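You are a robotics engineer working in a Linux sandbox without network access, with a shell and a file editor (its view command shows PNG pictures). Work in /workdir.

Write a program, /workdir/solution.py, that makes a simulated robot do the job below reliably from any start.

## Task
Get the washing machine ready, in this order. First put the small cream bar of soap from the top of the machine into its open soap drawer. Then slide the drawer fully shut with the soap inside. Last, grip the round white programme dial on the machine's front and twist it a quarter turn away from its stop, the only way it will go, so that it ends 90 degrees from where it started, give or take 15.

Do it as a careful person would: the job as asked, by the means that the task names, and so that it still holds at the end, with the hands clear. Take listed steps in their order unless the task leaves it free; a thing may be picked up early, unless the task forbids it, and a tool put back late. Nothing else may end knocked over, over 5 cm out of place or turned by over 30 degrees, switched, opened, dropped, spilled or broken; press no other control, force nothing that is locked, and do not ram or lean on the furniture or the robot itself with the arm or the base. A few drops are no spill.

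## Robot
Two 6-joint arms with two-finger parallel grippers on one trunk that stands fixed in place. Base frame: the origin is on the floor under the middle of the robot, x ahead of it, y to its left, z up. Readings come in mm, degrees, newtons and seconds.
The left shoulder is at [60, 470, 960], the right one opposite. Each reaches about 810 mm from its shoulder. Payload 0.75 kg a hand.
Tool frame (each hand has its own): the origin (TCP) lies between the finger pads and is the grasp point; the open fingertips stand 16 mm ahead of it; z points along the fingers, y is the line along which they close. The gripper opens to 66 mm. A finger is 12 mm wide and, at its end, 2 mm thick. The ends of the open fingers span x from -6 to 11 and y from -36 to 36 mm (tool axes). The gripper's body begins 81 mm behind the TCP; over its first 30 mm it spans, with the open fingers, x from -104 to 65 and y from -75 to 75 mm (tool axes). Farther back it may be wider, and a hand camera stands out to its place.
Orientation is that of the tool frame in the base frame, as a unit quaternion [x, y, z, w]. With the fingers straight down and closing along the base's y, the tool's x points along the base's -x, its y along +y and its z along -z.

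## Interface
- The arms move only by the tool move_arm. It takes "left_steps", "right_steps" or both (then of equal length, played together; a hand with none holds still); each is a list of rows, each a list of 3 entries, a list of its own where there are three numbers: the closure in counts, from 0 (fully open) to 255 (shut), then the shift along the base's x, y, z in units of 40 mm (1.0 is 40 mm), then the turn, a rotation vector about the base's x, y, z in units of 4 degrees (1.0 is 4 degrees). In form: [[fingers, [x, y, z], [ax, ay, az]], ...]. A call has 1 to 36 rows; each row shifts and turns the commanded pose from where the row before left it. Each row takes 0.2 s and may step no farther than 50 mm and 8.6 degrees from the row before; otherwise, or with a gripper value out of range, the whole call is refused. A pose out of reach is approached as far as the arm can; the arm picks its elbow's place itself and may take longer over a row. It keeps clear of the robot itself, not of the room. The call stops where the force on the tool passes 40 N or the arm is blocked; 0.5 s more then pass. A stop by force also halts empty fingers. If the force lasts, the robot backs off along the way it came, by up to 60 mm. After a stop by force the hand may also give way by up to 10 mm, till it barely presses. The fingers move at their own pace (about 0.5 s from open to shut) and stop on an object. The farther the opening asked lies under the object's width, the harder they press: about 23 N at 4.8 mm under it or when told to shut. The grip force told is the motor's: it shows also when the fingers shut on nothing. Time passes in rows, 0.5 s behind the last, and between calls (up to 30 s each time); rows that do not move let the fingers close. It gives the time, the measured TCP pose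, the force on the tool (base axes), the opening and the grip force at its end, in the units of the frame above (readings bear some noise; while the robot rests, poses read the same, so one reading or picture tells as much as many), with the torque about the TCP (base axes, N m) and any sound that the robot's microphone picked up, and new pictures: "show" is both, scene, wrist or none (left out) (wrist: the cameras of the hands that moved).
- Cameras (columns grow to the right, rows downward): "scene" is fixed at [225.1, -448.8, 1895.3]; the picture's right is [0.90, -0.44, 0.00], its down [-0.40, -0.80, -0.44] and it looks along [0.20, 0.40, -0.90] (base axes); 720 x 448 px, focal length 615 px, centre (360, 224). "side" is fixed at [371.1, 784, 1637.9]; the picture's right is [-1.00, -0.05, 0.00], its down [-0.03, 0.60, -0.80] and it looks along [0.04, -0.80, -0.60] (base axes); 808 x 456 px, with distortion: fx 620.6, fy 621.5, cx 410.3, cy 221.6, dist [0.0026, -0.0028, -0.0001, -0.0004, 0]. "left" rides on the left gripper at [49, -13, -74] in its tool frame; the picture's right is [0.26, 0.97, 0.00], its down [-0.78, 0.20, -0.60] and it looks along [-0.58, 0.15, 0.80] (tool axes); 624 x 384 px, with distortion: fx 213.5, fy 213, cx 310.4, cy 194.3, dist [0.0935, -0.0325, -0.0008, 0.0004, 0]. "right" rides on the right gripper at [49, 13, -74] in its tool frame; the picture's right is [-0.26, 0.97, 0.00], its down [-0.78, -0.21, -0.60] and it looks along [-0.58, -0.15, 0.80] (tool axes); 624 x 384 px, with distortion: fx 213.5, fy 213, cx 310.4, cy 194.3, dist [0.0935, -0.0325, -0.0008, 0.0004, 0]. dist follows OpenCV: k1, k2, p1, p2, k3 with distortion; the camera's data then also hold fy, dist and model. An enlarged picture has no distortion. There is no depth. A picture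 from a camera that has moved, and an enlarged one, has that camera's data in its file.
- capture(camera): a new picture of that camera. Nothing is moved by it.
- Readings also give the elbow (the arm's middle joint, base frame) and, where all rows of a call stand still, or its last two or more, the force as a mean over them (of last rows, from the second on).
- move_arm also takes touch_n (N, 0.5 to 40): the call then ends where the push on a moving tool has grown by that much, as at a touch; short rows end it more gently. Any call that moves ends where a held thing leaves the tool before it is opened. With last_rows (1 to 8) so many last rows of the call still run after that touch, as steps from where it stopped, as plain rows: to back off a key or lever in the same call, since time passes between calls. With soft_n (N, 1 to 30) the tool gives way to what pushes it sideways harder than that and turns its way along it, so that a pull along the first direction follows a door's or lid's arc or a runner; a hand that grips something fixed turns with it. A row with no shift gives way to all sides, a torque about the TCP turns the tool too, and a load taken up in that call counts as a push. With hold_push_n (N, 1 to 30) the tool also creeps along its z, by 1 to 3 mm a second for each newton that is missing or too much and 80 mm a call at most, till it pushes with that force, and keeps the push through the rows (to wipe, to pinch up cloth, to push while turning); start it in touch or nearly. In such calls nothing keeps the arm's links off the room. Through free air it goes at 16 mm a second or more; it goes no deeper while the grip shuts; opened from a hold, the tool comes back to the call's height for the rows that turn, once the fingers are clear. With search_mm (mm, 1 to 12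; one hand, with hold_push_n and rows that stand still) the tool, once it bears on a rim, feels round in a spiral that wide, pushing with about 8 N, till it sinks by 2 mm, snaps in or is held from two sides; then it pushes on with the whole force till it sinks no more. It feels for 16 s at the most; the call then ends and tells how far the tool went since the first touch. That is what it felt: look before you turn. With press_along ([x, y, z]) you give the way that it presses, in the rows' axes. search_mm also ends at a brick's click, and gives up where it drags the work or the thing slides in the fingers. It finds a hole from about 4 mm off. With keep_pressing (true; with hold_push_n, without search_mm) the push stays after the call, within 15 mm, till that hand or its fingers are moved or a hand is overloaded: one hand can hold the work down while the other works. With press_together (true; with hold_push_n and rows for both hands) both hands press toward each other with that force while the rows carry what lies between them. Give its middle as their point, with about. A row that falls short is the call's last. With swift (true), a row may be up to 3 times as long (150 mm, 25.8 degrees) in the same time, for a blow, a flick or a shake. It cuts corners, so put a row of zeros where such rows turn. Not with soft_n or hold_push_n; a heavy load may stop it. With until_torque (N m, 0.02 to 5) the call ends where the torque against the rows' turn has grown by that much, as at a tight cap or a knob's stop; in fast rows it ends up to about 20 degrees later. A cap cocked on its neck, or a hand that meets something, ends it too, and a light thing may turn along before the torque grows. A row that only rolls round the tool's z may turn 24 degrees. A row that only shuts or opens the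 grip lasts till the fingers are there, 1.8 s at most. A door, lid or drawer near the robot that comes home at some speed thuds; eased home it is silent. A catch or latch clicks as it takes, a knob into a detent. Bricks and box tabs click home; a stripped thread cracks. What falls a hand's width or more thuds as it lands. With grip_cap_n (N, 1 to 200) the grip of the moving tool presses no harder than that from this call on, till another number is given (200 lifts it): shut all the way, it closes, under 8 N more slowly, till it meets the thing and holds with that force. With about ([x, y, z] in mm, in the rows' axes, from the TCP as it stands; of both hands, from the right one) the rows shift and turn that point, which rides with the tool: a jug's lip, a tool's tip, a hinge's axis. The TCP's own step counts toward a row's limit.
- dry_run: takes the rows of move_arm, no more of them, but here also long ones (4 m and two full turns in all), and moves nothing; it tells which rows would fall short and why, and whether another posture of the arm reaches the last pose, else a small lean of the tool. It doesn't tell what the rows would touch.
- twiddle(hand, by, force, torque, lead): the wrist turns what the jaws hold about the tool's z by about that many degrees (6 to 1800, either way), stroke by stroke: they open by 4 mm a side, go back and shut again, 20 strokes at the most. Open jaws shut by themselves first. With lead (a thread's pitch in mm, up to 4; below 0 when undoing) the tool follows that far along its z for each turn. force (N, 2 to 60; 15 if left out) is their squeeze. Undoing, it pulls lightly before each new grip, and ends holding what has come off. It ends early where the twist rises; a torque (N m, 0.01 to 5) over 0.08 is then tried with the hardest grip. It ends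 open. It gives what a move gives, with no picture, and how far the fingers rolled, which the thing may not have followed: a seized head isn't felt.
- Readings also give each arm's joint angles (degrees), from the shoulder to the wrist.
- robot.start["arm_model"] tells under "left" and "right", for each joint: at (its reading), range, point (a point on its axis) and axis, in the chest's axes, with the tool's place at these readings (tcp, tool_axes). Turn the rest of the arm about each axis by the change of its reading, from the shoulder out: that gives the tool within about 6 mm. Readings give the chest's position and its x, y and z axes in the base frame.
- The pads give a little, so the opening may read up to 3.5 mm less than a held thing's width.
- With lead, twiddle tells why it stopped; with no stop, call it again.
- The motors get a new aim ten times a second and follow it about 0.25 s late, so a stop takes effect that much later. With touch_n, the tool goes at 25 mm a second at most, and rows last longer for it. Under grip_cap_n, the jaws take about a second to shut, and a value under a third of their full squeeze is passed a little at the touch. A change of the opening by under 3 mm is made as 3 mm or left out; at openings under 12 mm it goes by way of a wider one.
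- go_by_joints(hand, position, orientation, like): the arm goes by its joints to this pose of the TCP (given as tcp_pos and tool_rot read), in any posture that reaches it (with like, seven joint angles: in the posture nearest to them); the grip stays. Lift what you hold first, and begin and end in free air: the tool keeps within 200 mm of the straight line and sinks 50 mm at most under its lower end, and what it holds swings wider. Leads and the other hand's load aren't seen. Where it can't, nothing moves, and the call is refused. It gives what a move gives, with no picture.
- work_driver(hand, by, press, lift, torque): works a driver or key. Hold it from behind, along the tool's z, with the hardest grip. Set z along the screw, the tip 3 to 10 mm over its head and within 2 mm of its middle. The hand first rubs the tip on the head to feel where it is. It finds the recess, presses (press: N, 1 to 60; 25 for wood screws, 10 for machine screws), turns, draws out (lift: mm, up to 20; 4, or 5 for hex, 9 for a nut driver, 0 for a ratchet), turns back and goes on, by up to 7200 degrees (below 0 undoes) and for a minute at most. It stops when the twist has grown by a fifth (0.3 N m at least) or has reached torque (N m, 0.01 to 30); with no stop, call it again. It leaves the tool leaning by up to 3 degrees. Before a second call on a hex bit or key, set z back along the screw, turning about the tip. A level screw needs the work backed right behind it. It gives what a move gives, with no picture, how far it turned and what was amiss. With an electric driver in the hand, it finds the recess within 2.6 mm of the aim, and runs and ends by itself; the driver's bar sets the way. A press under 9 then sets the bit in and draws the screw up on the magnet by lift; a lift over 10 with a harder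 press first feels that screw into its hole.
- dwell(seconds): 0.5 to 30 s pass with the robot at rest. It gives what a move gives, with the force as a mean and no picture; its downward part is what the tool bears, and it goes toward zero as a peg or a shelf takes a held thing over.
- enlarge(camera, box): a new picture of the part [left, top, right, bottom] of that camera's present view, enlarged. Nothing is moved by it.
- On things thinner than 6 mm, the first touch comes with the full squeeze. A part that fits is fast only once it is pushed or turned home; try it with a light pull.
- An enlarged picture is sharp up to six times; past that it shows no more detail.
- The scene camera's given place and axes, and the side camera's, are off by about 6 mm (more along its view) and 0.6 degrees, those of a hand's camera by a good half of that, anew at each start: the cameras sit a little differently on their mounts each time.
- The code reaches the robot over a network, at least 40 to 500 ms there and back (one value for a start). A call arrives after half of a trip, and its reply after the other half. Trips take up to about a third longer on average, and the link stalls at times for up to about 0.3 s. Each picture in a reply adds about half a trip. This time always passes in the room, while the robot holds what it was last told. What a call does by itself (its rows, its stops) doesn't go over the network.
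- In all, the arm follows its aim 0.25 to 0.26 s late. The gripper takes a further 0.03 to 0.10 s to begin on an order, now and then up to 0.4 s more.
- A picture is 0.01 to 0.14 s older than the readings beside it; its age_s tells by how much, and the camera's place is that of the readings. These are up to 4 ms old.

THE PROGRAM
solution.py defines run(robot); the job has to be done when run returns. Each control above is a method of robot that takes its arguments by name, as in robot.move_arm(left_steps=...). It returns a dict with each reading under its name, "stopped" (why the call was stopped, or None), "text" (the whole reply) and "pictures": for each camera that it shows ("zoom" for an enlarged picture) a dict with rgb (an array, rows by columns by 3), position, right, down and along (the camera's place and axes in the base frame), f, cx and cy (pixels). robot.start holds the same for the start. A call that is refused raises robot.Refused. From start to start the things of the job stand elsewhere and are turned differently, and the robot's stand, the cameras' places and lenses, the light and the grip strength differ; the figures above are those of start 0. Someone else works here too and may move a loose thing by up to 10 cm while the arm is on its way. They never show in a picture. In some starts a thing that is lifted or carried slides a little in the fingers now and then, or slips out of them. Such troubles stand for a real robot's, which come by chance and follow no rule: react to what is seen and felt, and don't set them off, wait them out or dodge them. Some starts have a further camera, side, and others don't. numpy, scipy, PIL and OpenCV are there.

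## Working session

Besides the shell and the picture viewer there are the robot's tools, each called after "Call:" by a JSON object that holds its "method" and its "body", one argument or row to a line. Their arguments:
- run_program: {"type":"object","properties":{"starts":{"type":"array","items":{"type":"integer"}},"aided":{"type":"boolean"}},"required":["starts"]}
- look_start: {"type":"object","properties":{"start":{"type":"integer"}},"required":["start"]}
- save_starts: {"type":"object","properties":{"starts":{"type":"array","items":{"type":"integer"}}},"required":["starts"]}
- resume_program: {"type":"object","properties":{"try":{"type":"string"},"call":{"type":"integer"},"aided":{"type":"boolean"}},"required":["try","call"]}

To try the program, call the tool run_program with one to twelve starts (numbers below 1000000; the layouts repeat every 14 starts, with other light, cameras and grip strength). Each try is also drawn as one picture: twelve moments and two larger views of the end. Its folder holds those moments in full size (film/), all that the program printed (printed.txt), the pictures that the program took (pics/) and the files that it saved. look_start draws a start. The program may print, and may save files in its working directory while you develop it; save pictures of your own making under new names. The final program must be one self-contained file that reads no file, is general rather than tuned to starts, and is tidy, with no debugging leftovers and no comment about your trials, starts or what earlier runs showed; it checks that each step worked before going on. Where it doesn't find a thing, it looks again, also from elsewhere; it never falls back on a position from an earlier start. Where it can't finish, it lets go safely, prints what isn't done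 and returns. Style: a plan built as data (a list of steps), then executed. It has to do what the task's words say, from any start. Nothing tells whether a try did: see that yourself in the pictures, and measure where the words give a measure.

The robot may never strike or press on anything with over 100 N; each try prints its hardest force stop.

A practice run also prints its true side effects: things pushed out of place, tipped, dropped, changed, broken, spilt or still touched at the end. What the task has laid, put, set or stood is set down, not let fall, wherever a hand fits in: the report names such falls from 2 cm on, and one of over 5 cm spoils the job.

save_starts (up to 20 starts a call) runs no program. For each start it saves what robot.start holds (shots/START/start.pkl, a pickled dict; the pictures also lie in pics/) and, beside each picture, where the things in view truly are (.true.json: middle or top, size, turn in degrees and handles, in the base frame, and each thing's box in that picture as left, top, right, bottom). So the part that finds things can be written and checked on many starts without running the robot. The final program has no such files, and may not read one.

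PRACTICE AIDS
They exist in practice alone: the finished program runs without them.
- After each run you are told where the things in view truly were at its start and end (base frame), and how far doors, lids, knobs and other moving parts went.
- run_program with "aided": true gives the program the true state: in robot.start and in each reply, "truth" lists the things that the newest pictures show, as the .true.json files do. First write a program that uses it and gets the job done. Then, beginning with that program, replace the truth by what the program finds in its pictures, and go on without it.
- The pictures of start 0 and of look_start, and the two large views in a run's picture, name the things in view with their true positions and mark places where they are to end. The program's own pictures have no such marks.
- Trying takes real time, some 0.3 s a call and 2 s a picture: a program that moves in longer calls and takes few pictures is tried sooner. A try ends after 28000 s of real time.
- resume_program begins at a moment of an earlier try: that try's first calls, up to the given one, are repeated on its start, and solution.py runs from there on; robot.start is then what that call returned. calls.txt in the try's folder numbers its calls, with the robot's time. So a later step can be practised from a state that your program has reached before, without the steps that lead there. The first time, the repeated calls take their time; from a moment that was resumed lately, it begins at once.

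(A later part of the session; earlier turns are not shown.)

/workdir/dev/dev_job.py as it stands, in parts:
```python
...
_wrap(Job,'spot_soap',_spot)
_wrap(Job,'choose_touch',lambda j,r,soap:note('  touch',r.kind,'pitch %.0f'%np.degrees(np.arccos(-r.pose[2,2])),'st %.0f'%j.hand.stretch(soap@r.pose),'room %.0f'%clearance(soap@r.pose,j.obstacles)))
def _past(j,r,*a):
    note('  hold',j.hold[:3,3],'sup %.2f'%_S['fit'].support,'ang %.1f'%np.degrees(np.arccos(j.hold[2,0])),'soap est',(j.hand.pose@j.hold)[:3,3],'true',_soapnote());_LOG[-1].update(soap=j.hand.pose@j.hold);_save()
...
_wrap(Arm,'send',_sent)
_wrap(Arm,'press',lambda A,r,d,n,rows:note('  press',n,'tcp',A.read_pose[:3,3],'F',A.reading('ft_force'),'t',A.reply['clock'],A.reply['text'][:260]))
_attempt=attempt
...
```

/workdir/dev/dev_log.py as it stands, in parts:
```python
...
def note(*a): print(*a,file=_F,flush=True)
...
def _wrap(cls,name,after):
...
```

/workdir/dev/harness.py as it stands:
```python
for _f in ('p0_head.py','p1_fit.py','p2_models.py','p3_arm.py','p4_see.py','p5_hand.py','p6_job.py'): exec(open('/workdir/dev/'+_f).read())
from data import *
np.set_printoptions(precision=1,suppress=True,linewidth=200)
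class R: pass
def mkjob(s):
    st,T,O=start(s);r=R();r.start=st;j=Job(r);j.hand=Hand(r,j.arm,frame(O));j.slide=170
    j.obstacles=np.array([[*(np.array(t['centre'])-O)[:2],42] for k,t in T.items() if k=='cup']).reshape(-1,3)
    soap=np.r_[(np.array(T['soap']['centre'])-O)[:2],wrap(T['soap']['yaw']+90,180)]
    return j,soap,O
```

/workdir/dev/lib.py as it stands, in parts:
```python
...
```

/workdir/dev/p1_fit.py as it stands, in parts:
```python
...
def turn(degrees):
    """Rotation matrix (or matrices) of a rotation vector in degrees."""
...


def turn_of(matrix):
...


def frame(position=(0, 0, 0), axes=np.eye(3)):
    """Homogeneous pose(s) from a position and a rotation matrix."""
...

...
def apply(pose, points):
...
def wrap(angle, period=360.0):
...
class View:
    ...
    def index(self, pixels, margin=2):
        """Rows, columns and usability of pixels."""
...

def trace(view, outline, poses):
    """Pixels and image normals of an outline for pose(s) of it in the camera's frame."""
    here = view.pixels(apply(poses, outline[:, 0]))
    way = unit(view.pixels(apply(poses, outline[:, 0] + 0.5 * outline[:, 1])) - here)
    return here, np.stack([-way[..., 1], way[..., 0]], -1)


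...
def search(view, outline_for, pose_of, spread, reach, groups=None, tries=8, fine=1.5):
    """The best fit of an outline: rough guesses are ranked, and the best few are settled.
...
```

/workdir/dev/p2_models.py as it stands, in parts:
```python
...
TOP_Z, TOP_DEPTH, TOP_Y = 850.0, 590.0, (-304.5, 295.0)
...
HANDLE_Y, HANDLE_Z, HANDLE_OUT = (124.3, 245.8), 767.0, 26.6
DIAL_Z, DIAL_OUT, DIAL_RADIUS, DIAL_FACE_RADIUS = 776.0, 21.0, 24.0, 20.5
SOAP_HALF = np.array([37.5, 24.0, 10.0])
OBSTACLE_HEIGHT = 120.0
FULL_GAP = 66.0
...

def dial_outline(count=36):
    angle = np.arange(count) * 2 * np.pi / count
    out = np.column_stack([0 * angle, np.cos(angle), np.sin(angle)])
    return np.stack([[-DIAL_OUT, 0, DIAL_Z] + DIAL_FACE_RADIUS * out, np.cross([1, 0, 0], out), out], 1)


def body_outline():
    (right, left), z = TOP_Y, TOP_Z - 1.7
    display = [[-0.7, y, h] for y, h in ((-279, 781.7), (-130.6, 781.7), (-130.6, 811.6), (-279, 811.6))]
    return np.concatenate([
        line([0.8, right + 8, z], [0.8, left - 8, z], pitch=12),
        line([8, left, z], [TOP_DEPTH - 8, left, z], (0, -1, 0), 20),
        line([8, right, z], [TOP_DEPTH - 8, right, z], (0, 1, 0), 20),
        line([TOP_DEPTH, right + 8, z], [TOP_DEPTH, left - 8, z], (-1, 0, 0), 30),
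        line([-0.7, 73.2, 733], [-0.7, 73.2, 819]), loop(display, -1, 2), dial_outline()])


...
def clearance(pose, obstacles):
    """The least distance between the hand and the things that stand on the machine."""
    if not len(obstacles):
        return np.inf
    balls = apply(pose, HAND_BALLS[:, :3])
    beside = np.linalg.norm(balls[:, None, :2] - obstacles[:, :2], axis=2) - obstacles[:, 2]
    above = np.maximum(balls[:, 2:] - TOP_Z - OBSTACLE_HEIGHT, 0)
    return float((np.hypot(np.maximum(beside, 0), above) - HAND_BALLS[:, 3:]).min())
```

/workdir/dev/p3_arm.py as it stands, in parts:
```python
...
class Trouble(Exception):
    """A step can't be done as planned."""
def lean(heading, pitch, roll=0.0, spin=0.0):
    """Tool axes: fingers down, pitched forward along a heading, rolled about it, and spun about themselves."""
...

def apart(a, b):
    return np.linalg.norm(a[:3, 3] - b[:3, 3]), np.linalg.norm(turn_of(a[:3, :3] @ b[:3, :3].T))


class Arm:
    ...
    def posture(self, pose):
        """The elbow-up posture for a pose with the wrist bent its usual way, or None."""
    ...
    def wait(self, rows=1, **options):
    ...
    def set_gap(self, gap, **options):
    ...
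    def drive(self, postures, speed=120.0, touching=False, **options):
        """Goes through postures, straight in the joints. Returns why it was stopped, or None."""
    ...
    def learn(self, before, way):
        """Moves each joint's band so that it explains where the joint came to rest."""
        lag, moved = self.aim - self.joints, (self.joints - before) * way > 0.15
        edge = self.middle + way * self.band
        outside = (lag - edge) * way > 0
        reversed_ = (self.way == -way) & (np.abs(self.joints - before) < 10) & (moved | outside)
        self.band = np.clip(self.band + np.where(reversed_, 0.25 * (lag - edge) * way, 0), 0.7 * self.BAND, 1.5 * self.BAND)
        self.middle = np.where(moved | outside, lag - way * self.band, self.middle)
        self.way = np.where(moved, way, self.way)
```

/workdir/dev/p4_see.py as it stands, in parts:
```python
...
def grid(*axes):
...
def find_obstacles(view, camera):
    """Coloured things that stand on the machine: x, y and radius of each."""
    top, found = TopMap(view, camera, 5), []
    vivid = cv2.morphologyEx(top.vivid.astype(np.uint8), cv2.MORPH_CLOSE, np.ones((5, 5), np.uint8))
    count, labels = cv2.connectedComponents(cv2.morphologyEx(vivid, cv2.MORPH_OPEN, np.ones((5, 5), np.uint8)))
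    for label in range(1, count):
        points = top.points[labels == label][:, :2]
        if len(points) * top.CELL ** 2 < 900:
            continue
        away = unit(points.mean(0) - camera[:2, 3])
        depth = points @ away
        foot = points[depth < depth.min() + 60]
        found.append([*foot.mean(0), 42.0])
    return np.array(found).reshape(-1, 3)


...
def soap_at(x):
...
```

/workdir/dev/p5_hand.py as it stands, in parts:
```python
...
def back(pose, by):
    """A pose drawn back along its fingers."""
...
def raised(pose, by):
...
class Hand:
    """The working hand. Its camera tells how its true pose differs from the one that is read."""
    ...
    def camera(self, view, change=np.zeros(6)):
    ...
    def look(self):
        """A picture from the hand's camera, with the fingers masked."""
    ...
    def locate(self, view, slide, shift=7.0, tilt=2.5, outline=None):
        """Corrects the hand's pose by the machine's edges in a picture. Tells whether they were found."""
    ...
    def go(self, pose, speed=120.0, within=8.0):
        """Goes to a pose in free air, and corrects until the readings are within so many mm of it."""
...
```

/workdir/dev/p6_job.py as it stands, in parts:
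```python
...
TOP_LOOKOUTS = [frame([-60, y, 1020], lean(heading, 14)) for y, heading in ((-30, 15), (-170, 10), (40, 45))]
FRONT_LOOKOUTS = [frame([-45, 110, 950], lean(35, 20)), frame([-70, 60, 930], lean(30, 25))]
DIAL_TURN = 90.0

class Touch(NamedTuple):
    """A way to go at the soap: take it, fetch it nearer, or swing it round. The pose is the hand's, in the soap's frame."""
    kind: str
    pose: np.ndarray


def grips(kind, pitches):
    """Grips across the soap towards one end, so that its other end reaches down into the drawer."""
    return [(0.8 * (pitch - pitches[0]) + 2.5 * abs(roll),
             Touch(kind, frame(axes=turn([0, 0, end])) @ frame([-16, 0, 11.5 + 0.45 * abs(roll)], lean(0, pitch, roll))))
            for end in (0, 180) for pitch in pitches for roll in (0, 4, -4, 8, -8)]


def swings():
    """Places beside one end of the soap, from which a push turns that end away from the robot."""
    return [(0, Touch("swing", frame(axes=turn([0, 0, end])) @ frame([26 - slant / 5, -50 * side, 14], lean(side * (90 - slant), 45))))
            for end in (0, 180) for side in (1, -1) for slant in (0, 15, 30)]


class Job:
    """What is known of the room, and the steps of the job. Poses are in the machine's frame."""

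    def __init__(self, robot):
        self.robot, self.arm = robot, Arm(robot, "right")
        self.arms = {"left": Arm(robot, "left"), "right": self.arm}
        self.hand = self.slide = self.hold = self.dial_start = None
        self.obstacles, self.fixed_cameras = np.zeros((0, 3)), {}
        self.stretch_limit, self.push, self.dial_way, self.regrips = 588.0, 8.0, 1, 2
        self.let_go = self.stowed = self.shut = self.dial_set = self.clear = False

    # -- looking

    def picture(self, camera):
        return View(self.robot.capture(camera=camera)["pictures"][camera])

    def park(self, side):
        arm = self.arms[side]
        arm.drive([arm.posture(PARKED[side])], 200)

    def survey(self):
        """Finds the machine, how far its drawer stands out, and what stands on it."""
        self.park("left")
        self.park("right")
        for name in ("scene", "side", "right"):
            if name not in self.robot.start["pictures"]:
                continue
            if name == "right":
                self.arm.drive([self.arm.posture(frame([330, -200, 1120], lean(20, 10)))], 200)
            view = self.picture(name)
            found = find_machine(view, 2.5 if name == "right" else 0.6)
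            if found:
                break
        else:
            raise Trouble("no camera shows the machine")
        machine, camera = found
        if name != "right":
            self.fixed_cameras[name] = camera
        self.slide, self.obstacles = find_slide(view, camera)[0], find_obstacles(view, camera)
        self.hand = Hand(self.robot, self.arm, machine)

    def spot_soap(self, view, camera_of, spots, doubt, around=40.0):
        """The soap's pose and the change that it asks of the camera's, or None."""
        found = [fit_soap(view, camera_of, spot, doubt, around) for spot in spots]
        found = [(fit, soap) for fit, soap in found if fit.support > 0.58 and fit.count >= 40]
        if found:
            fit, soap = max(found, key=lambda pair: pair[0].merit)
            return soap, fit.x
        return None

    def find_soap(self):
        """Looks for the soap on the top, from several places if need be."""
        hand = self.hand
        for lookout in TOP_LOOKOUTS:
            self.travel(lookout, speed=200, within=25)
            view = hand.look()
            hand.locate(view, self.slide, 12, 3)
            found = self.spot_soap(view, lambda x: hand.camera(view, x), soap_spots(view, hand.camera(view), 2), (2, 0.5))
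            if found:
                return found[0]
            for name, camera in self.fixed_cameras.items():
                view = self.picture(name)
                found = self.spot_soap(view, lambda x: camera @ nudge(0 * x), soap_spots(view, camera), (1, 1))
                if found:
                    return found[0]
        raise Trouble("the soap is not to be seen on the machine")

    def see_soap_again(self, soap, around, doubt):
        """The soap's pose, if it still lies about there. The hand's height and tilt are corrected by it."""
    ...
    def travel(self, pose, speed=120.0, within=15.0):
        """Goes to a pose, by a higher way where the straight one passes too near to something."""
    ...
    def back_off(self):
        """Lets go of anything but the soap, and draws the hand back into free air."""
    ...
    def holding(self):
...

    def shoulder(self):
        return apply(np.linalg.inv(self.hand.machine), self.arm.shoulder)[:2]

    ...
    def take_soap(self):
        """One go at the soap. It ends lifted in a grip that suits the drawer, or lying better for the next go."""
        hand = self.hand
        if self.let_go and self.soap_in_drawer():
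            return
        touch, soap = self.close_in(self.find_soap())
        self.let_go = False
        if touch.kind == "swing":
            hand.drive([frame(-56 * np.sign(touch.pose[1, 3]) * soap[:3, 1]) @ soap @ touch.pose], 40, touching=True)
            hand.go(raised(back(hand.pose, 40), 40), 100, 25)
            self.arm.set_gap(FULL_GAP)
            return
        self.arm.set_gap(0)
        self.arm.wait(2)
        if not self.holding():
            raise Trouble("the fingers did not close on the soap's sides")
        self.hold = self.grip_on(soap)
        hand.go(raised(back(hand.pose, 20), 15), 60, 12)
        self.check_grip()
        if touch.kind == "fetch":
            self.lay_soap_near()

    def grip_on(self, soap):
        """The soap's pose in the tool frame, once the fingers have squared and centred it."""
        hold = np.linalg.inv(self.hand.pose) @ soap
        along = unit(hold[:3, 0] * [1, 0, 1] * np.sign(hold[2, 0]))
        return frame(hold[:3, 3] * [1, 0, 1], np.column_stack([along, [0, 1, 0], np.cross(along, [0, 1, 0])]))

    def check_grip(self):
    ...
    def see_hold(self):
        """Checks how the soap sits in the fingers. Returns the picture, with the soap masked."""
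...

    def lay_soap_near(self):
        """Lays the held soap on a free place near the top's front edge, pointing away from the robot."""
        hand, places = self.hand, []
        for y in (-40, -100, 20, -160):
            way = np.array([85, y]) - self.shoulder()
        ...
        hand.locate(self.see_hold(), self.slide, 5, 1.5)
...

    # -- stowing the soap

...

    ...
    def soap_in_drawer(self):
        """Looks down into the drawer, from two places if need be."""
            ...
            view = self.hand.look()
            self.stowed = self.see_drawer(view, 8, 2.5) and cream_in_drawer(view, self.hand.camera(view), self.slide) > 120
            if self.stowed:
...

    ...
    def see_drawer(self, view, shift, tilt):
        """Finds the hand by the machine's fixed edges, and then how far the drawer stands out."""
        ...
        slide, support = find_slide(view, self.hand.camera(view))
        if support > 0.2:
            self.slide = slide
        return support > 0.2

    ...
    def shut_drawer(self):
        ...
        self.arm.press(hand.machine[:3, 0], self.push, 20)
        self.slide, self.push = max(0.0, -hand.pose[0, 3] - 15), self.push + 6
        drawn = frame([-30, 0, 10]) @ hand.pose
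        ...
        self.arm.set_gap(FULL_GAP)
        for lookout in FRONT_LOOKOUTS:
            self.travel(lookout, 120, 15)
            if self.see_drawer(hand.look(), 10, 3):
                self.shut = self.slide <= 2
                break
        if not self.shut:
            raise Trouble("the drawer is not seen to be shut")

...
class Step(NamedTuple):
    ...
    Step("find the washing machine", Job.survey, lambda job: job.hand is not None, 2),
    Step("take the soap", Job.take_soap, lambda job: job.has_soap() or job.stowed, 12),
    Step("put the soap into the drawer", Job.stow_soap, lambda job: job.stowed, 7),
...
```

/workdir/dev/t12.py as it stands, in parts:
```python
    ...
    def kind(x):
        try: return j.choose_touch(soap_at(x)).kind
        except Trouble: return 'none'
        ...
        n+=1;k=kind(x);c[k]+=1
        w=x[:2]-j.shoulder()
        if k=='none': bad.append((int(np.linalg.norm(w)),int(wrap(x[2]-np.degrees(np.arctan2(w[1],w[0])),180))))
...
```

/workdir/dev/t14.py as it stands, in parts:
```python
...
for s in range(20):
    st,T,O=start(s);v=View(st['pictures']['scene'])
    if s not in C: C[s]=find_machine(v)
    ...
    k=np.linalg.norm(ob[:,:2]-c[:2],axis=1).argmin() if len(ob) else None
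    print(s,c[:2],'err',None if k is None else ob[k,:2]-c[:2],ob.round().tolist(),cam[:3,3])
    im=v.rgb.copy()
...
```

View /tmp/m.png

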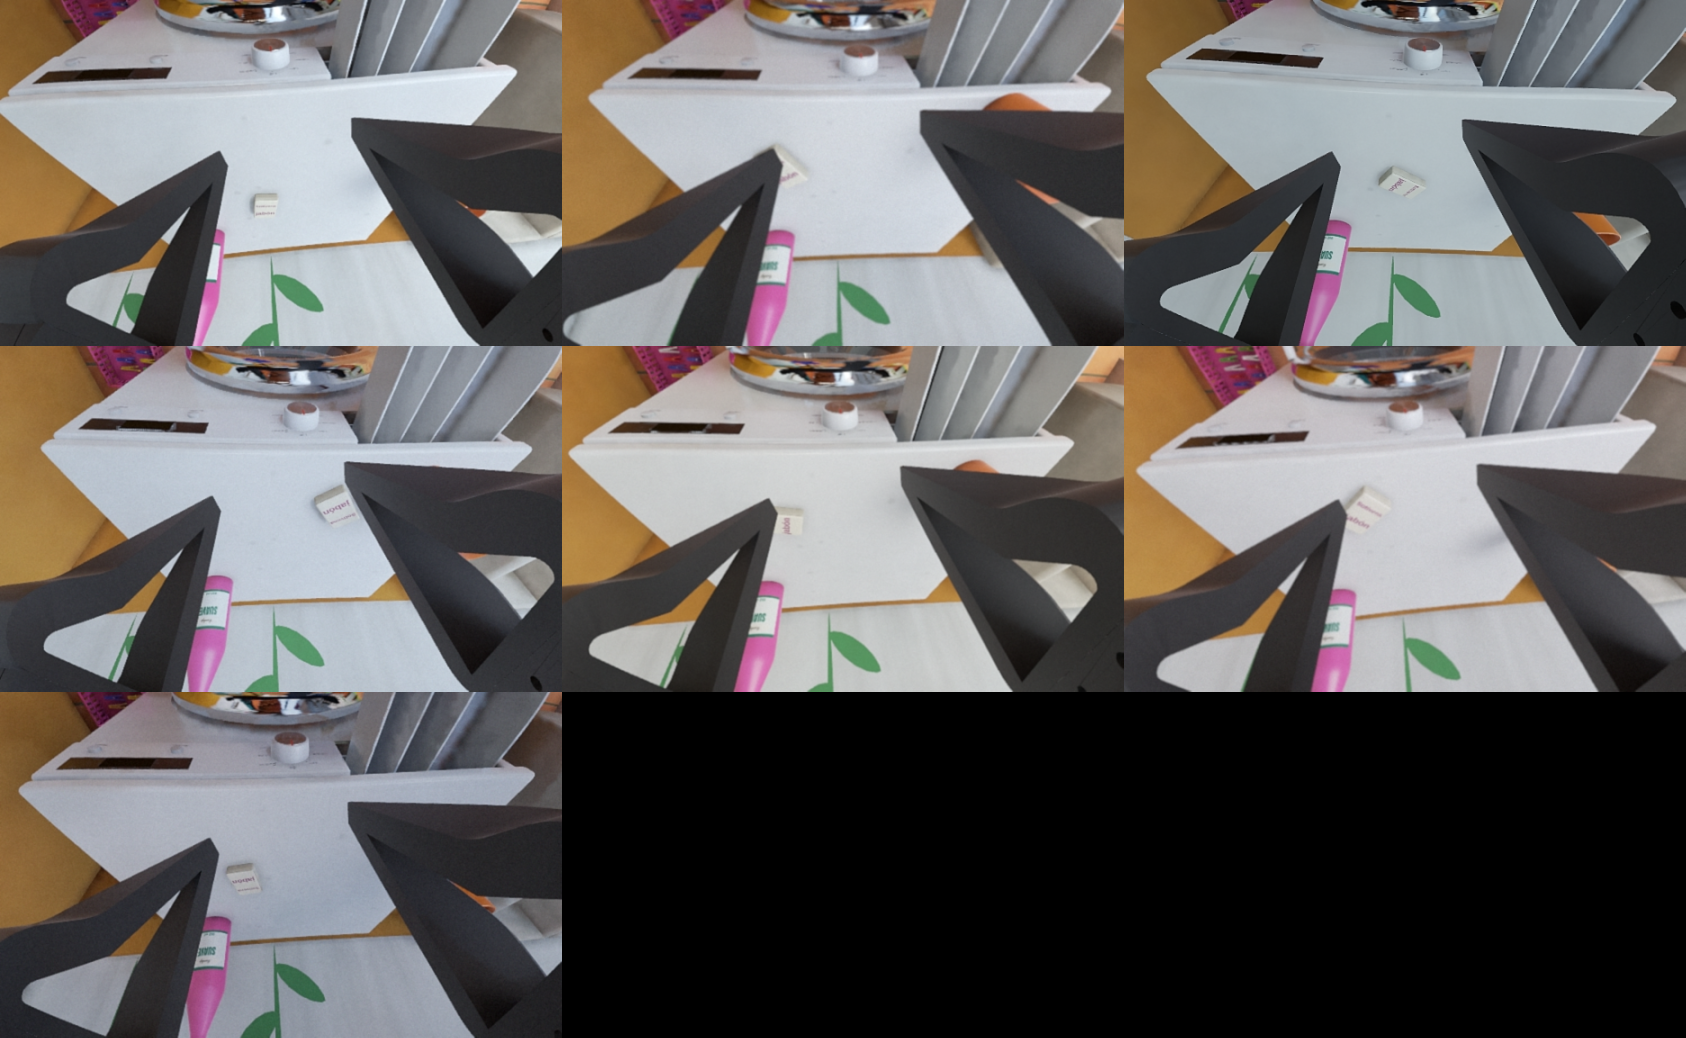

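```bash
cd /workdir/dev; head -3 /workdir/runs/010_start2/dev.txt; sed -i "s/st,T,O=start(s);v=View(st\['pictures'\]\['scene'\])/st,T,O=start(s);v=View(st['pictures']['scene']);T.setdefault('cup',{'centre':O+[159,220,905]})/" t14.py; python3 t14.py
```

```text
    reply {"left joints allow a turn about the tool's z of": [150.0, -190.0]}
    reply {"right joints allow a turn about the tool's z of": [220.0, -120.0]}
  find_slide (np.float64(170.0), np.float64(0.5655236185999345))
0 [159. 217.] err [2.4 4.2] [[161.0, 221.0, 42.0], [352.0, -186.0, 42.0], [449.0, -172.0, 42.0]] [-301.1 -281.2 1896.4]
1 [159. 246.] err [10.3 -7.4] [[169.0, 239.0, 42.0], [380.0, -170.0, 42.0]] [ -42.6  351.3 1779.7]
2 [159. 220.] err [ 6.3 18.1] [[165.0, 238.0, 42.0]] [  66.8   23.4 1745.6]
3 [ 31. 175.] err [3.7 7.1] [[35.0, 182.0, 42.0]] [  97.3 -159.  1877.4]
4 [ 49. 175.] err [3.7 2.7] [[53.0, 178.0, 42.0], [357.0, -182.0, 42.0], [480.0, -196.0, 42.0]] [-480.8 -101.2 1850.9]
5 [159. 237.] err [-5.3 21.4] [[154.0, 258.0, 42.0]] [ 155.3    2.6 1728.5]
6 [ 53. 175.] err [ 2.6 22.3] [[56.0, 197.0, 42.0]] [  -9.4 -111.5 2048.8]
7 [159. 243.] err [-0.1  2.9] [[159.0, 246.0, 42.0]] [  71.5 -161.7 1743.3]
8 [159. 102.] err [5.6 1.6] [[165.0, 104.0, 42.0], [357.0, -179.0, 42.0], [455.0, -215.0, 42.0]] [-344.1  -20.4 1795.9]
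9 [159. 220.] err [   7.8 -108.3] [[167.0, 112.0, 42.0], [438.0, -199.0, 42.0]] [-310.7  -25.  2094.2]
10 [ 30. 175.] err [3.4 5.7] [[33.0, 181.0, 42.0], [355.0, -192.0, 42.0], [435.0, -146.0, 42.0]] [-235.8 -416.  1871.2]
11 [159.  93.] err [-9.9 -1.9] [[149.0, 91.0, 42.0]] [ 127.    65.7 1761.4]
12 [159. 208.] err [6.  2.3] [[165.0, 210.0, 42.0]] [-266.    11.2 1726.7]
13 [ 58. 175.] err [-5.  11.4] [[53.0, 186.0, 42.0]] [  61.8   57.7 1697. ]
14 [159. 217.] err [10.4 24.7] [[169.0, 242.0, 42.0]] [  56.9   20.8 1768.3]
15 [159. 246.] err [1.5 0.2] [[161.0, 246.0, 42.0], [390.0, -173.0, 42.0]] [ 111.7  147.2 1802.1]
16 [159. 220.] err [ 4.  11.8] [[163.0, 232.0, 42.0]] [  42.1 -202.2 1863.2]
17 [ 31. 175.] err [6.6 5. ] [[38.0, 180.0, 42.0], [357.0, -183.0, 42.0]] [-453.3  -97.7 1851.1]
18 [ 49. 175.] err [10.2 13.6] [[59.0, 189.0, 42.0]] [ -40.7   39.7 1775.4]
19 [159. 237.] err [3.6 7. ] [[163.0, 244.0, 42.0]] [  37.8 -163.4 1906.4]
```

View /tmp/m.png

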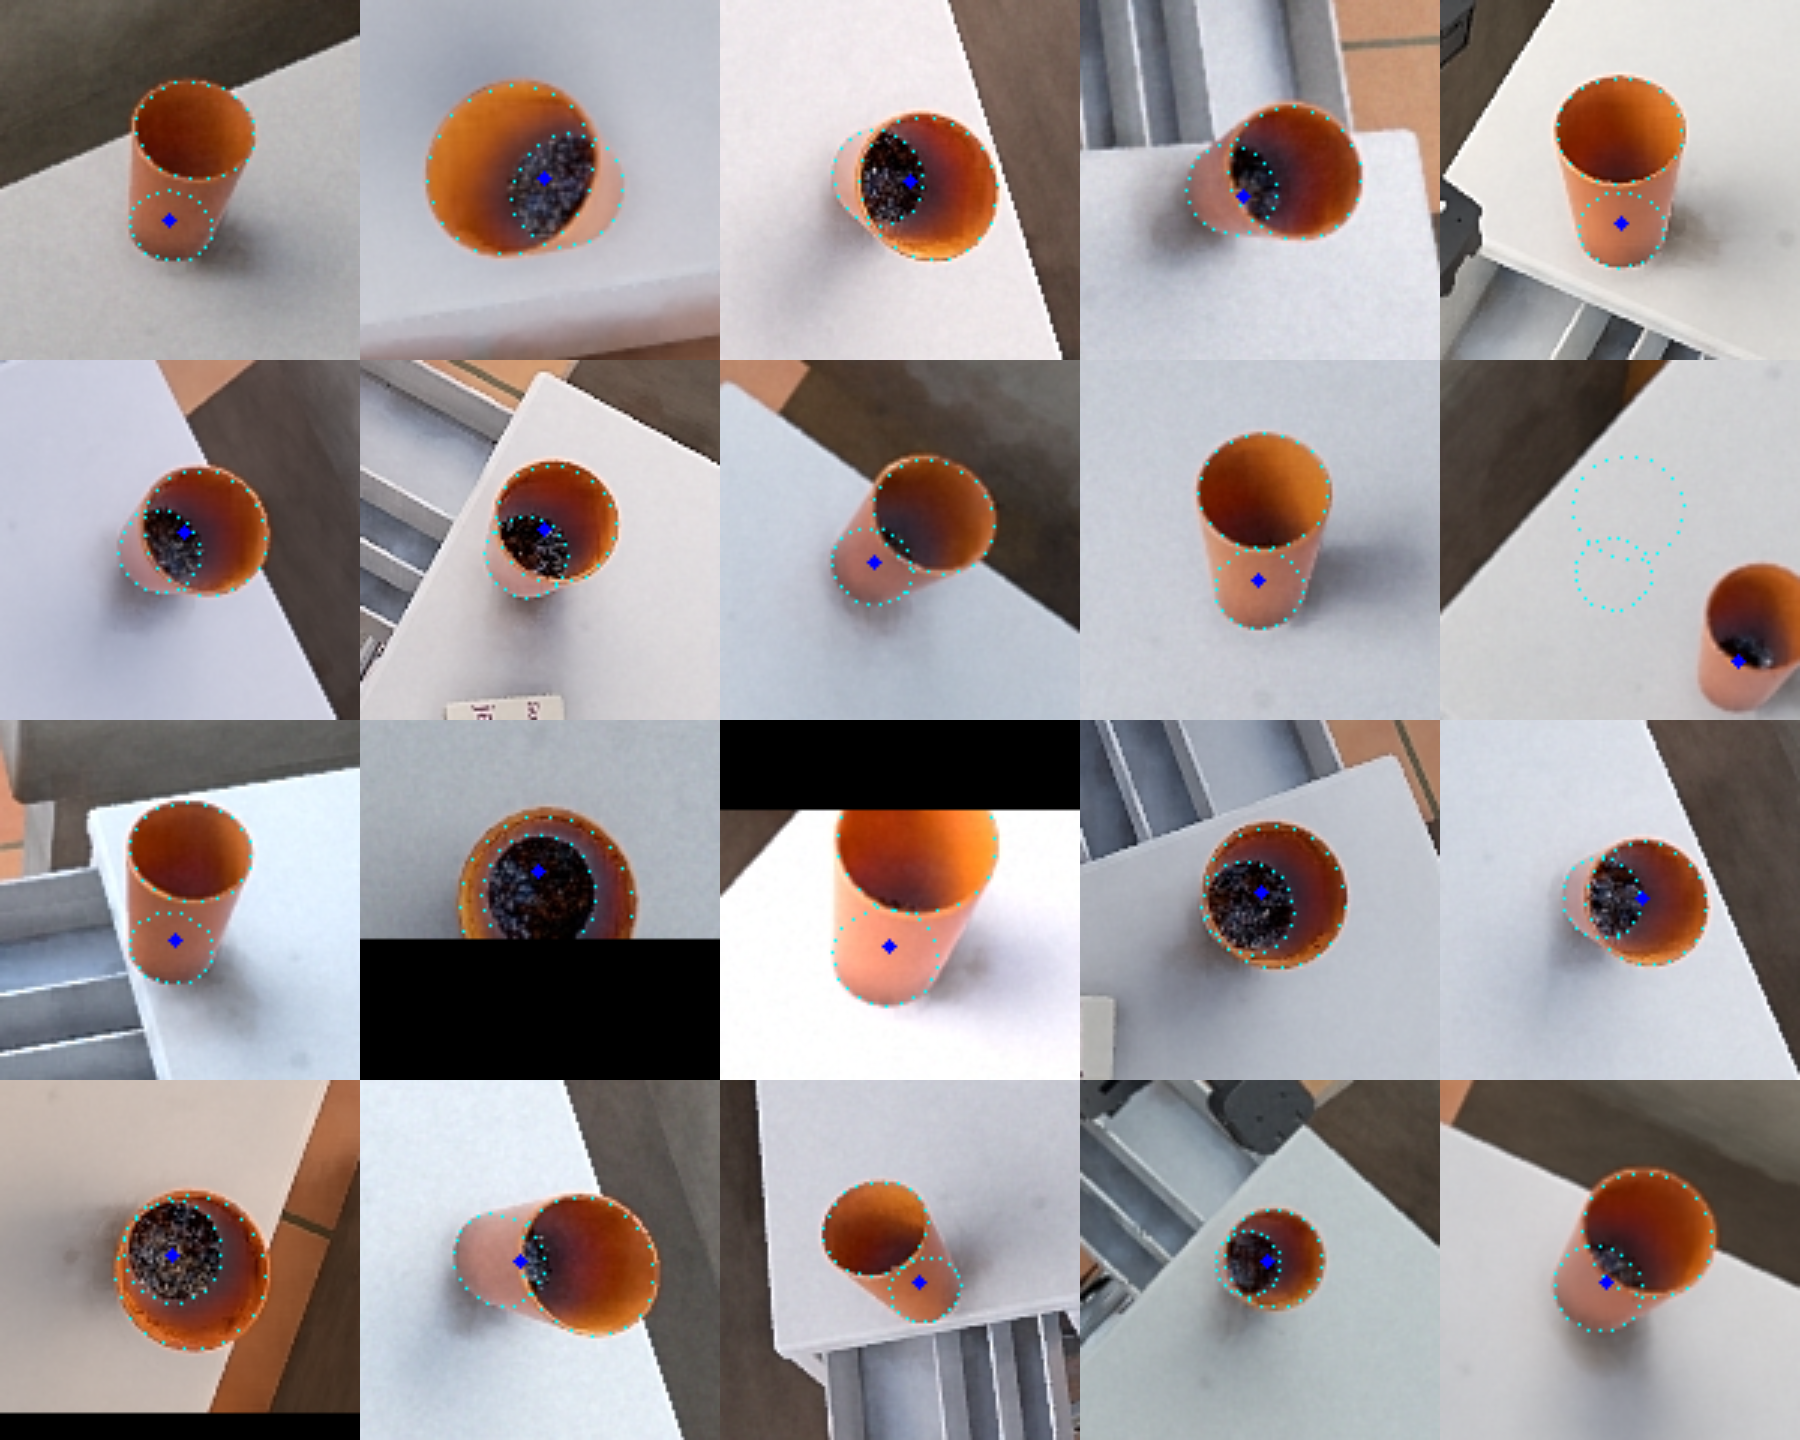

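```bash
cd /workdir/dev; python3 - <<'E'
s=open('p1_fit.py').read()
s=s.replace('''def trace(view''','''def ring(middle, axis, radius, inward=0, count=36):
    """Samples of a circle round one of the frame's axes."""
    angle = np.arange(count) * 2 * np.pi / count
    out = np.roll(np.column_stack([0 * angle, np.cos(angle), np.sin(angle)]), axis, 1)
    return np.stack([middle + radius * out, np.cross(np.eye(3)[axis], out), -inward * out], 1)


def trace(view''',1)
open('p1_fit.py','w').write(s)
s=open('p2_models.py').read()
a=s.index('def dial_outline');b=s.index('def body_outline')
s=s[:a]+'''def dial_outline():
    return ring([-DIAL_OUT, 0, DIAL_Z], 0, DIAL_RADIUS, -1)


'''+s[b:]
s=s.replace("DIAL_Z, DIAL_OUT, DIAL_RADIUS, DIAL_FACE_RADIUS = 776.0, 21.0, 24.0, 20.5","DIAL_Z, DIAL_OUT, DIAL_RADIUS = 776.0, 21.0, 20.5")
s=s.replace("OBSTACLE_HEIGHT = 120.0","CUP_RADIUS, CUP_HEIGHT = 37.0, 110.0").replace("TOP_Z - OBSTACLE_HEIGHT","TOP_Z - CUP_HEIGHT - 10")
open('p2_models.py','w').write(s)
s=open('p4_see.py').read()
s=s.replace('''    """Coloured things that stand on the machine: x, y and radius of each."""''','''    """Coloured things that stand on the machine: x, y and radius of each. A cup's rim tells its place closely."""''')
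s=s.replace('''        foot = points[depth < depth.min() + 60]
        found.append([*foot.mean(0), 42.0])
''','''        foot = points[depth < depth.min() + 60].mean(0)
        rim = search(view, lambda pose: ring([*foot, TOP_Z + CUP_HEIGHT], 2, CUP_RADIUS, -1),
                     lambda x: np.linalg.inv(camera) @ frame(x), [15, 15, 2], 4)
        found.append([*(foot + rim.x[:2]), CUP_RADIUS + 2] if rim.support > 0.55 and rim.count > 16 else [*foot, 55.0])
''')
open('p4_see.py','w').write(s)
E
grep -n DIAL_RADIUS p*.py; sed -i "s/ob.round().tolist(),cam\[:3,3\])/ob.round().tolist())/" t14.py; python3 t14.py
```

```text
p2_models.py:10:DIAL_Z, DIAL_OUT, DIAL_RADIUS = 776.0, 21.0, 20.5
p2_models.py:43:    return ring([-DIAL_OUT, 0, DIAL_Z], 0, DIAL_RADIUS, -1)
0 [159. 217.] err [1.1 1.8] [[160.0, 219.0, 39.0], [352.0, -186.0, 55.0], [449.0, -172.0, 55.0]]
1 [159. 246.] err [-0.  -1.2] [[159.0, 245.0, 39.0], [380.0, -170.0, 55.0]]
2 [159. 220.] err [-0.8  0. ] [[158.0, 220.0, 39.0]]
3 [ 31. 175.] err [ 0.4 -0.8] [[31.0, 174.0, 39.0]]
4 [ 49. 175.] err [ 1.  -0.2] [[50.0, 175.0, 39.0], [313.0, -179.0, 39.0], [480.0, -196.0, 55.0]]
5 [159. 237.] err [-1.3  1.9] [[158.0, 239.0, 39.0]]
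6 [ 53. 175.] err [-0.1  4. ] [[53.0, 179.0, 39.0]]
7 [159. 243.] err [-0.1  2.9] [[159.0, 246.0, 55.0]]
8 [159. 102.] err [-0.  -0.9] [[159.0, 101.0, 39.0], [378.0, -187.0, 39.0], [455.0, -215.0, 55.0]]
9 [159. 220.] err [   0.5 -114.4] [[160.0, 106.0, 39.0], [438.0, -199.0, 55.0]]
10 [ 30. 175.] err [1.1 3.1] [[31.0, 178.0, 39.0], [355.0, -192.0, 55.0], [435.0, -146.0, 55.0]]
11 [159.  93.] err [-1.6 -0.1] [[157.0, 93.0, 39.0]]
12 [159. 208.] err [2.  0.6] [[161.0, 209.0, 39.0]]
13 [ 58. 175.] err [-1.1  0.3] [[57.0, 175.0, 39.0]]
14 [159. 217.] err [-0.4  0.7] [[159.0, 218.0, 39.0]]
15 [159. 246.] err [-0.4 -0.3] [[159.0, 246.0, 39.0], [390.0, -173.0, 55.0]]
16 [159. 220.] err [-0.8  3.3] [[158.0, 223.0, 39.0]]
17 [ 31. 175.] err [0.5 0.4] [[31.0, 175.0, 39.0], [357.0, -183.0, 55.0]]
18 [ 49. 175.] err [ 1.2 -1.4] [[50.0, 174.0, 39.0]]
19 [159. 237.] err [3.6 7. ] [[163.0, 244.0, 55.0]]
```

```bash
cd /workdir/dev; python3 - <<'E'
s=open('p4_see.py').read()
s=s.replace('''        found.append([*(foot + rim.x[:2]), CUP_RADIUS + 2] if rim.support > 0.55 and rim.count > 16 else [*foot, 55.0])
''','''        is_cup = rim.support > 0.55 and rim.count > 16 and np.linalg.norm(rim.x) < 34
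        found.append([*(foot + rim.x[:2]), CUP_RADIUS + 2] if is_cup else [*foot, 52.0])
''')
open('p4_see.py','w').write(s)

s=open('p3_arm.py').read()
s=s.replace('''def apart(a, b):''','''def blend(a, b, share):
    """The pose that lies a share of the way from a to b."""
    return frame(a[:3, 3] + share * (b[:3, 3] - a[:3, 3]), turn(share * turn_of(b[:3, :3] @ a[:3, :3].T)) @ a[:3, :3])


def apart(a, b):''')
s=s.replace("self.middle = np.where(moved | outside, lag - way * self.band, self.middle)","self.middle = np.where(moved | outside, lag - way * self.band, self.middle).clip(-4, 4)")
open('p3_arm.py','w').write(s)

s=open('p6_job.py').read()
a=s.index('class Touch');b=s.index('class Job')
s=s[:a]+'''class Touch(NamedTuple):
    """A way to go at the soap, with the hand's pose in the soap's frame, and the stroke that it makes from there."""
    kind: str
    cost: float
    pose: np.ndarray
    stroke: tuple = (0, 0, 0)


def tip_at(position, axes):
    return frame(position, axes) @ frame([-3, 0, -16])


def takes():
    """Grips across the soap towards one end, so that its other end reaches down into the drawer."""
    for pitch, roll in grid((36, 39, 42), (0, 4, -4, 8, -8)):
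        yield Touch("take", 0.8 * (pitch - 36) + 2.5 * abs(roll), frame([-16, 0, 11.5 + 0.45 * abs(roll)], lean(0, pitch, roll)))


def fetches():
    """Pinches of one end, square or askew, which reach farther and serve to draw the soap nearer."""
    for pitch, skew in grid((42, 48, 54, 59), (0, 12, -12, 24, -24)):
        (length, width, _), sin, cos = SOAP_HALF, np.sin(np.radians(abs(skew))), np.cos(np.radians(skew))
        tip = [width * sin - length * cos + 13, np.sign(skew) * sin * (length - (width * sin + 6.5) / cos), 1.5]
        yield Touch("fetch", 60 + 0.8 * (pitch - 42) + 0.7 * abs(skew), frame(axes=turn([0, 0, skew])) @ tip_at(tip, lean(0, pitch)))


def swings():
    """Pushes on the side of the soap's far end, which turn it lengthwise to the arm."""
    for pitch, side, slant in grid((30, 38, 46), (1, -1), (0, 20)):
        yield Touch("swing", 200 + 0.5 * pitch, tip_at([27, -38 * side, 1], lean(side * (90 - slant), pitch)), (0, 52 * side, 0))


def hover(pose):
    """Where the hand first looks at a touch: drawn back, higher, and leaning no more than 48 degrees."""
    excess = max(0.0, np.degrees(np.arccos(-pose[2, 2])) - 48)
    return raised(back(pose @ frame(axes=turn([0, excess, 0])), 100), 20)


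'''+s[b:]
a=s.index('    def shoulder(self)');b=s.index('    def grip_on')
s=s[:a]+'''    def bearing(self, point):
        """The heading and distance of a point from the shoulder."""
        way = point[:2] - apply(np.linalg.inv(self.hand.machine), self.arm.shoulder)[:2]
        return np.degrees(np.arctan2(way[1], way[0])), np.linalg.norm(way)

    def choose_touch(self, soap):
        """The best way to go at the soap where it lies, and the soap's pose with its x pointing away from the hand."""
        hand, rated = self.hand, []
        for end in (soap, soap @ frame(axes=turn([0, 0, 180]))):
            askew = wrap(turn_of(end[:3, :3])[2] - self.bearing(end[:, 3])[0])
            for touch in (*takes(), *fetches(), *swings()):
                if touch.kind == "swing" and not 40 < -askew * np.sign(touch.stroke[1]) < 100:
                    continue
                pose = end @ touch.pose
                poses = [hover(pose), back(pose, 48), pose, end @ frame(touch.stroke) @ touch.pose]
                stretch, room = max(map(hand.stretch, poses)), min(clearance(passed, self.obstacles) for passed in poses)
                if stretch < self.stretch_limit - 12 * (touch.kind == "take") and room > 3:
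                    cost = touch.cost + max(0, stretch - 550) + 3 * max(0, stretch - 588) + 2 * max(0, 25 - room)
                    rated.append((cost, touch, end, poses))
        for _, touch, end, poses in sorted(rated, key=lambda option: option[0]):
            if all(posture is not None and posture[4] > 8 for posture in map(hand.posture, poses)):
                return touch, end
        raise Trouble("the soap lies where the hand can't get at it")

    def close_in(self, soap):
        """Brings the hand to the soap in stages and looks at each. Returns the touch and the soap's pose."""
        touch, soap = self.choose_touch(soap)
        self.travel(hover(soap @ touch.pose), 150)
        touch, soap = self.choose_touch(self.see_soap_again(soap, 45, (10, 3)))
        self.travel(back(soap @ touch.pose, 48), 80, 4)
        soap = self.see_soap_again(soap, 16, (4, 1.2))
        if touch.kind == "swing":
            self.arm.set_gap(0)
        self.hand.go(soap @ touch.pose, 40, 3)
        return touch, self.see_soap_again(soap, 10, (2, 0.5)) if touch.kind == "take" else soap

    def take_soap(self):
        """One go at the soap. It ends lifted in a grip that suits the drawer, or lying better for the next go."""
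        hand = self.hand
        if self.let_go and self.soap_in_drawer():
            return
        soap = self.find_soap()
        self.let_go = False
        touch, soap = self.close_in(soap)
        if touch.kind == "swing":
            hand.drive([soap @ frame(touch.stroke) @ touch.pose], 40, touching=True)
            hand.drive([raised(back(hand.pose, 40), 35)], 80)
            self.arm.set_gap(FULL_GAP)
            return
        self.arm.set_gap(0)
        self.arm.wait(2)
        if touch.kind == "fetch" and self.arm.gap > 20:
            start, end = hand.pose, self.free_place(self.grip_on(soap))
            hand.drive([raised(blend(start, end, share), 4) for share in np.linspace(0.15, 1, 7)], 60, touching=True)
            self.back_off()
            return
        if not self.holding():
            raise Trouble("the fingers did not close on the soap's sides")
        self.hold = self.grip_on(soap)
        hand.go(raised(back(hand.pose, 20), 15), 60, 12)
        self.check_grip()

'''+s[b:]
a=s.index('    def lay_soap_near');b=s.index('    # -- stowing')
s=s[:a]+'''    def free_place(self, hold):
        """The hand's pose with the soap on a free part of the top, from where it is easily taken."""
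        here, rated = self.hand.pose, []
        for x, y, askew in grid(np.arange(70, 200, 30), np.arange(-160, 61, 30), (24, -24)):
            heading, distance = self.bearing(np.array([x, y]))
            pose = soap_at([x, y, heading + askew]) @ np.linalg.inv(hold)
            room = min(clearance(blend(here, pose, share), self.obstacles) for share in (0.25, 0.5, 0.75, 1))
            rated.append((np.dot(apart(here, pose), [1, 2]) + 5 * max(0, distance - 645) + 6 * max(0, 40 - room), pose))
        return min(rated, key=lambda option: option[0])[1]

    def lay_soap_down(self):
        hand, place = self.hand, self.free_place(self.hold) @ self.hold
        self.travel(raised(place @ np.linalg.inv(self.hold), 30), 80, 6)
        hand.locate(self.see_hold(), self.slide, 5, 1.5)
        hand.drive([place @ np.linalg.inv(self.hold)], 30, touching=True)
        self.hold = None
        self.back_off()

'''+s[b:]
s=s.replace('lay_soap_near','lay_soap_down').replace('self.stretch_limit, self.push, self.dial_way, self.regrips = 588.0','self.stretch_limit, self.push, self.dial_way, self.regrips = 599.0')
s=s.replace('''        self.hand = Hand(self.robot, self.arm, machine)
''','''        self.hand = Hand(self.robot, self.arm, machine)
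''')
s=s.replace('''            hand.locate(view, self.slide, 12, 3)
            found = self.spot_soap''','''            hand.locate(view, self.slide, 12, 3)
            found = self.spot_soap''')
s=s.replace('''    def spot_soap(self''','''    def look_round(self):
        """Adds the things on the top that only the hand's camera shows."""
        for lookout in (TOP_LOOKOUTS[2], TOP_LOOKOUTS[0]):
            self.travel(lookout, 200, 25)
            view = self.hand.look()
            if self.hand.locate(view, self.slide, 12, 3):
                self.surveyed = True
                for thing in find_obstacles(view, self.hand.camera(view)):
                    if np.all(np.linalg.norm(self.obstacles[:, :2] - thing[:2], axis=1) > 70):
                        self.obstacles = np.vstack([self.obstacles, thing])
                return
        raise Trouble("the hand's camera doesn't find the machine")

    def spot_soap(self''')
s=s.replace("self.let_go = self.stowed = self.shut","self.surveyed = self.let_go = self.stowed = self.shut")
s=s.replace('''    Step("take the soap"''','''    Step("see what stands on it", Job.look_round, lambda job: job.surveyed, 2),
    Step("take the soap"''')
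s=s.replace("FRONT_LOOKOUTS = [frame([-45, 110, 950], lean(35, 20)), frame([-70, 60, 930], lean(30, 25))]","FRONT_LOOKOUTS = [frame([-70, 60, 930], lean(30, 25)), frame([-45, 110, 950], lean(35, 20))]")
s=s.replace("self.slide) > 120","self.slide) > 400")
s=s.replace('''        self.slide, self.push = max''','''        self.latched = self.latched or "click" in str(self.arm.reply.get("heard"))
        self.slide, self.push = max''')
s=s.replace("self.surveyed = self.let_go = self.stowed = self.shut","self.surveyed = self.let_go = self.stowed = self.latched = self.shut")
s=s.replace('''        for lookout in FRONT_LOOKOUTS:
            self.travel(lookout, 120, 15)
            if self.see_drawer(hand.look(), 10, 3):
                self.shut = self.slide <= 2
                break
        if not self.shut:
            raise Trouble("the drawer is not seen to be shut")''','''        for lookout in FRONT_LOOKOUTS:
            self.travel(lookout, 120, 15)
            self.shut = self.see_drawer(hand.look(), 10, 3) and self.slide <= (5 if self.latched else 2)
            if self.shut:
                self.slide = 0.0
                return
        raise Trouble("the drawer is not seen to be shut")''')
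s=s.replace("        if support > 0.2:\n            self.slide = slide\n        return support > 0.2","        if support > 0.15:\n            self.slide = slide\n        return support > 0.15")
open('p6_job.py','w').write(s)
s=open('dev_job.py').read()
a=s.index("_wrap(Job,'choose_touch'");b=s.index("def _past")
s=s[:a]+"""def _ct(j,r,soap):
    t,e=r;b=j.bearing(e[:,3]);note('  touch',t.kind,'pitch %.0f'%np.degrees(np.arccos(-t.pose[2,2])),'skew %.0f'%np.degrees(np.arctan2(t.pose[1,2],t.pose[0,2])),'d %.0f rel %.0f'%(b[1],wrap(turn_of(e[:3,:3])[2]-b[0])),'st %.0f'%j.hand.stretch(e@t.pose),'room %.0f'%clearance(e@t.pose,j.obstacles))
_wrap(Job,'choose_touch',_ct)
"""+s[b:]
s=s.replace(",A.reply['text'][:260]","")
open('dev_job.py','w').write(s)
E
python3 - <<'E'
s=open('/workdir/dev/t12.py').read()
s=s.replace("j.choose_touch(soap_at(x)).kind","j.choose_touch(soap_at(x))[0].kind").replace("j.shoulder()","(j.arm.shoulder-O)[:2]").replace("n<30","n<40")
open('/workdir/dev/t12.py','w').write(s)
s=open('/workdir/dev/harness.py').read()
s=s.replace("[:2],42]","[:2],39]").replace("    soap=np.r_","    if s%14==9: j.obstacles=np.array([[159,105,39.]])\n    soap=np.r_")
open('/workdir/dev/harness.py','w').write(s)
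E
time python3 t12.py
```

```text
0 [157. -37.  62.] d 678 rel 39 take {'take': 17, 'fetch': 21, 'none': 2} [(762, 49), (761, 52)]
1 [250. -30.  -8.] d 721 rel -30 fetch {'take': 19, 'none': 8, 'fetch': 13} [(782, -38), (797, -18), (773, -42), (788, -28), (818, -29), (787, -44), (783, -39), (793, -21)]
2 [ 85. -72. -46.] d 628 rel -63 take {'swing': 3, 'take': 14, 'fetch': 23} []
3 [ 110. -118.   30.] d 606 rel 12 take {'take': 40} []
4 [ 114. -101.   79.] d 568 rel 58 take {'take': 37, 'fetch': 3} []
5 [168. -19.  56.] d 650 rel 30 take {'fetch': 12, 'take': 28} []
6 [95. 62. 34.] d 629 rel -2 take {'take': 38, 'fetch': 2} []
7 [179. -82.   9.] d 683 rel -10 take {'take': 27, 'fetch': 13} []
8 [ 147. -167.   74.] d 580 rel 60 take {'take': 38, 'fetch': 2} []
9 [117.  -3.  53.] d 657 rel 26 take {'take': 38, 'fetch': 2} []
10 [  86. -131.  -51.] d 579 rel -68 take {'fetch': 8, 'take': 32} []
11 [ 133. -123.   75.] d 565 rel 62 take {'take': 37, 'fetch': 3} []
12 [ 93. -16.   0.] d 608 rel -23 take {'take': 40} []
13 [88. 39. 68.] d 652 rel 36 take {'take': 24, 'fetch': 16} []
Counter({'take': 429, 'fetch': 118, 'none': 10, 'swing': 3})
real	0m23.661s
user	0m23.606s
sys	0m0.160s
```

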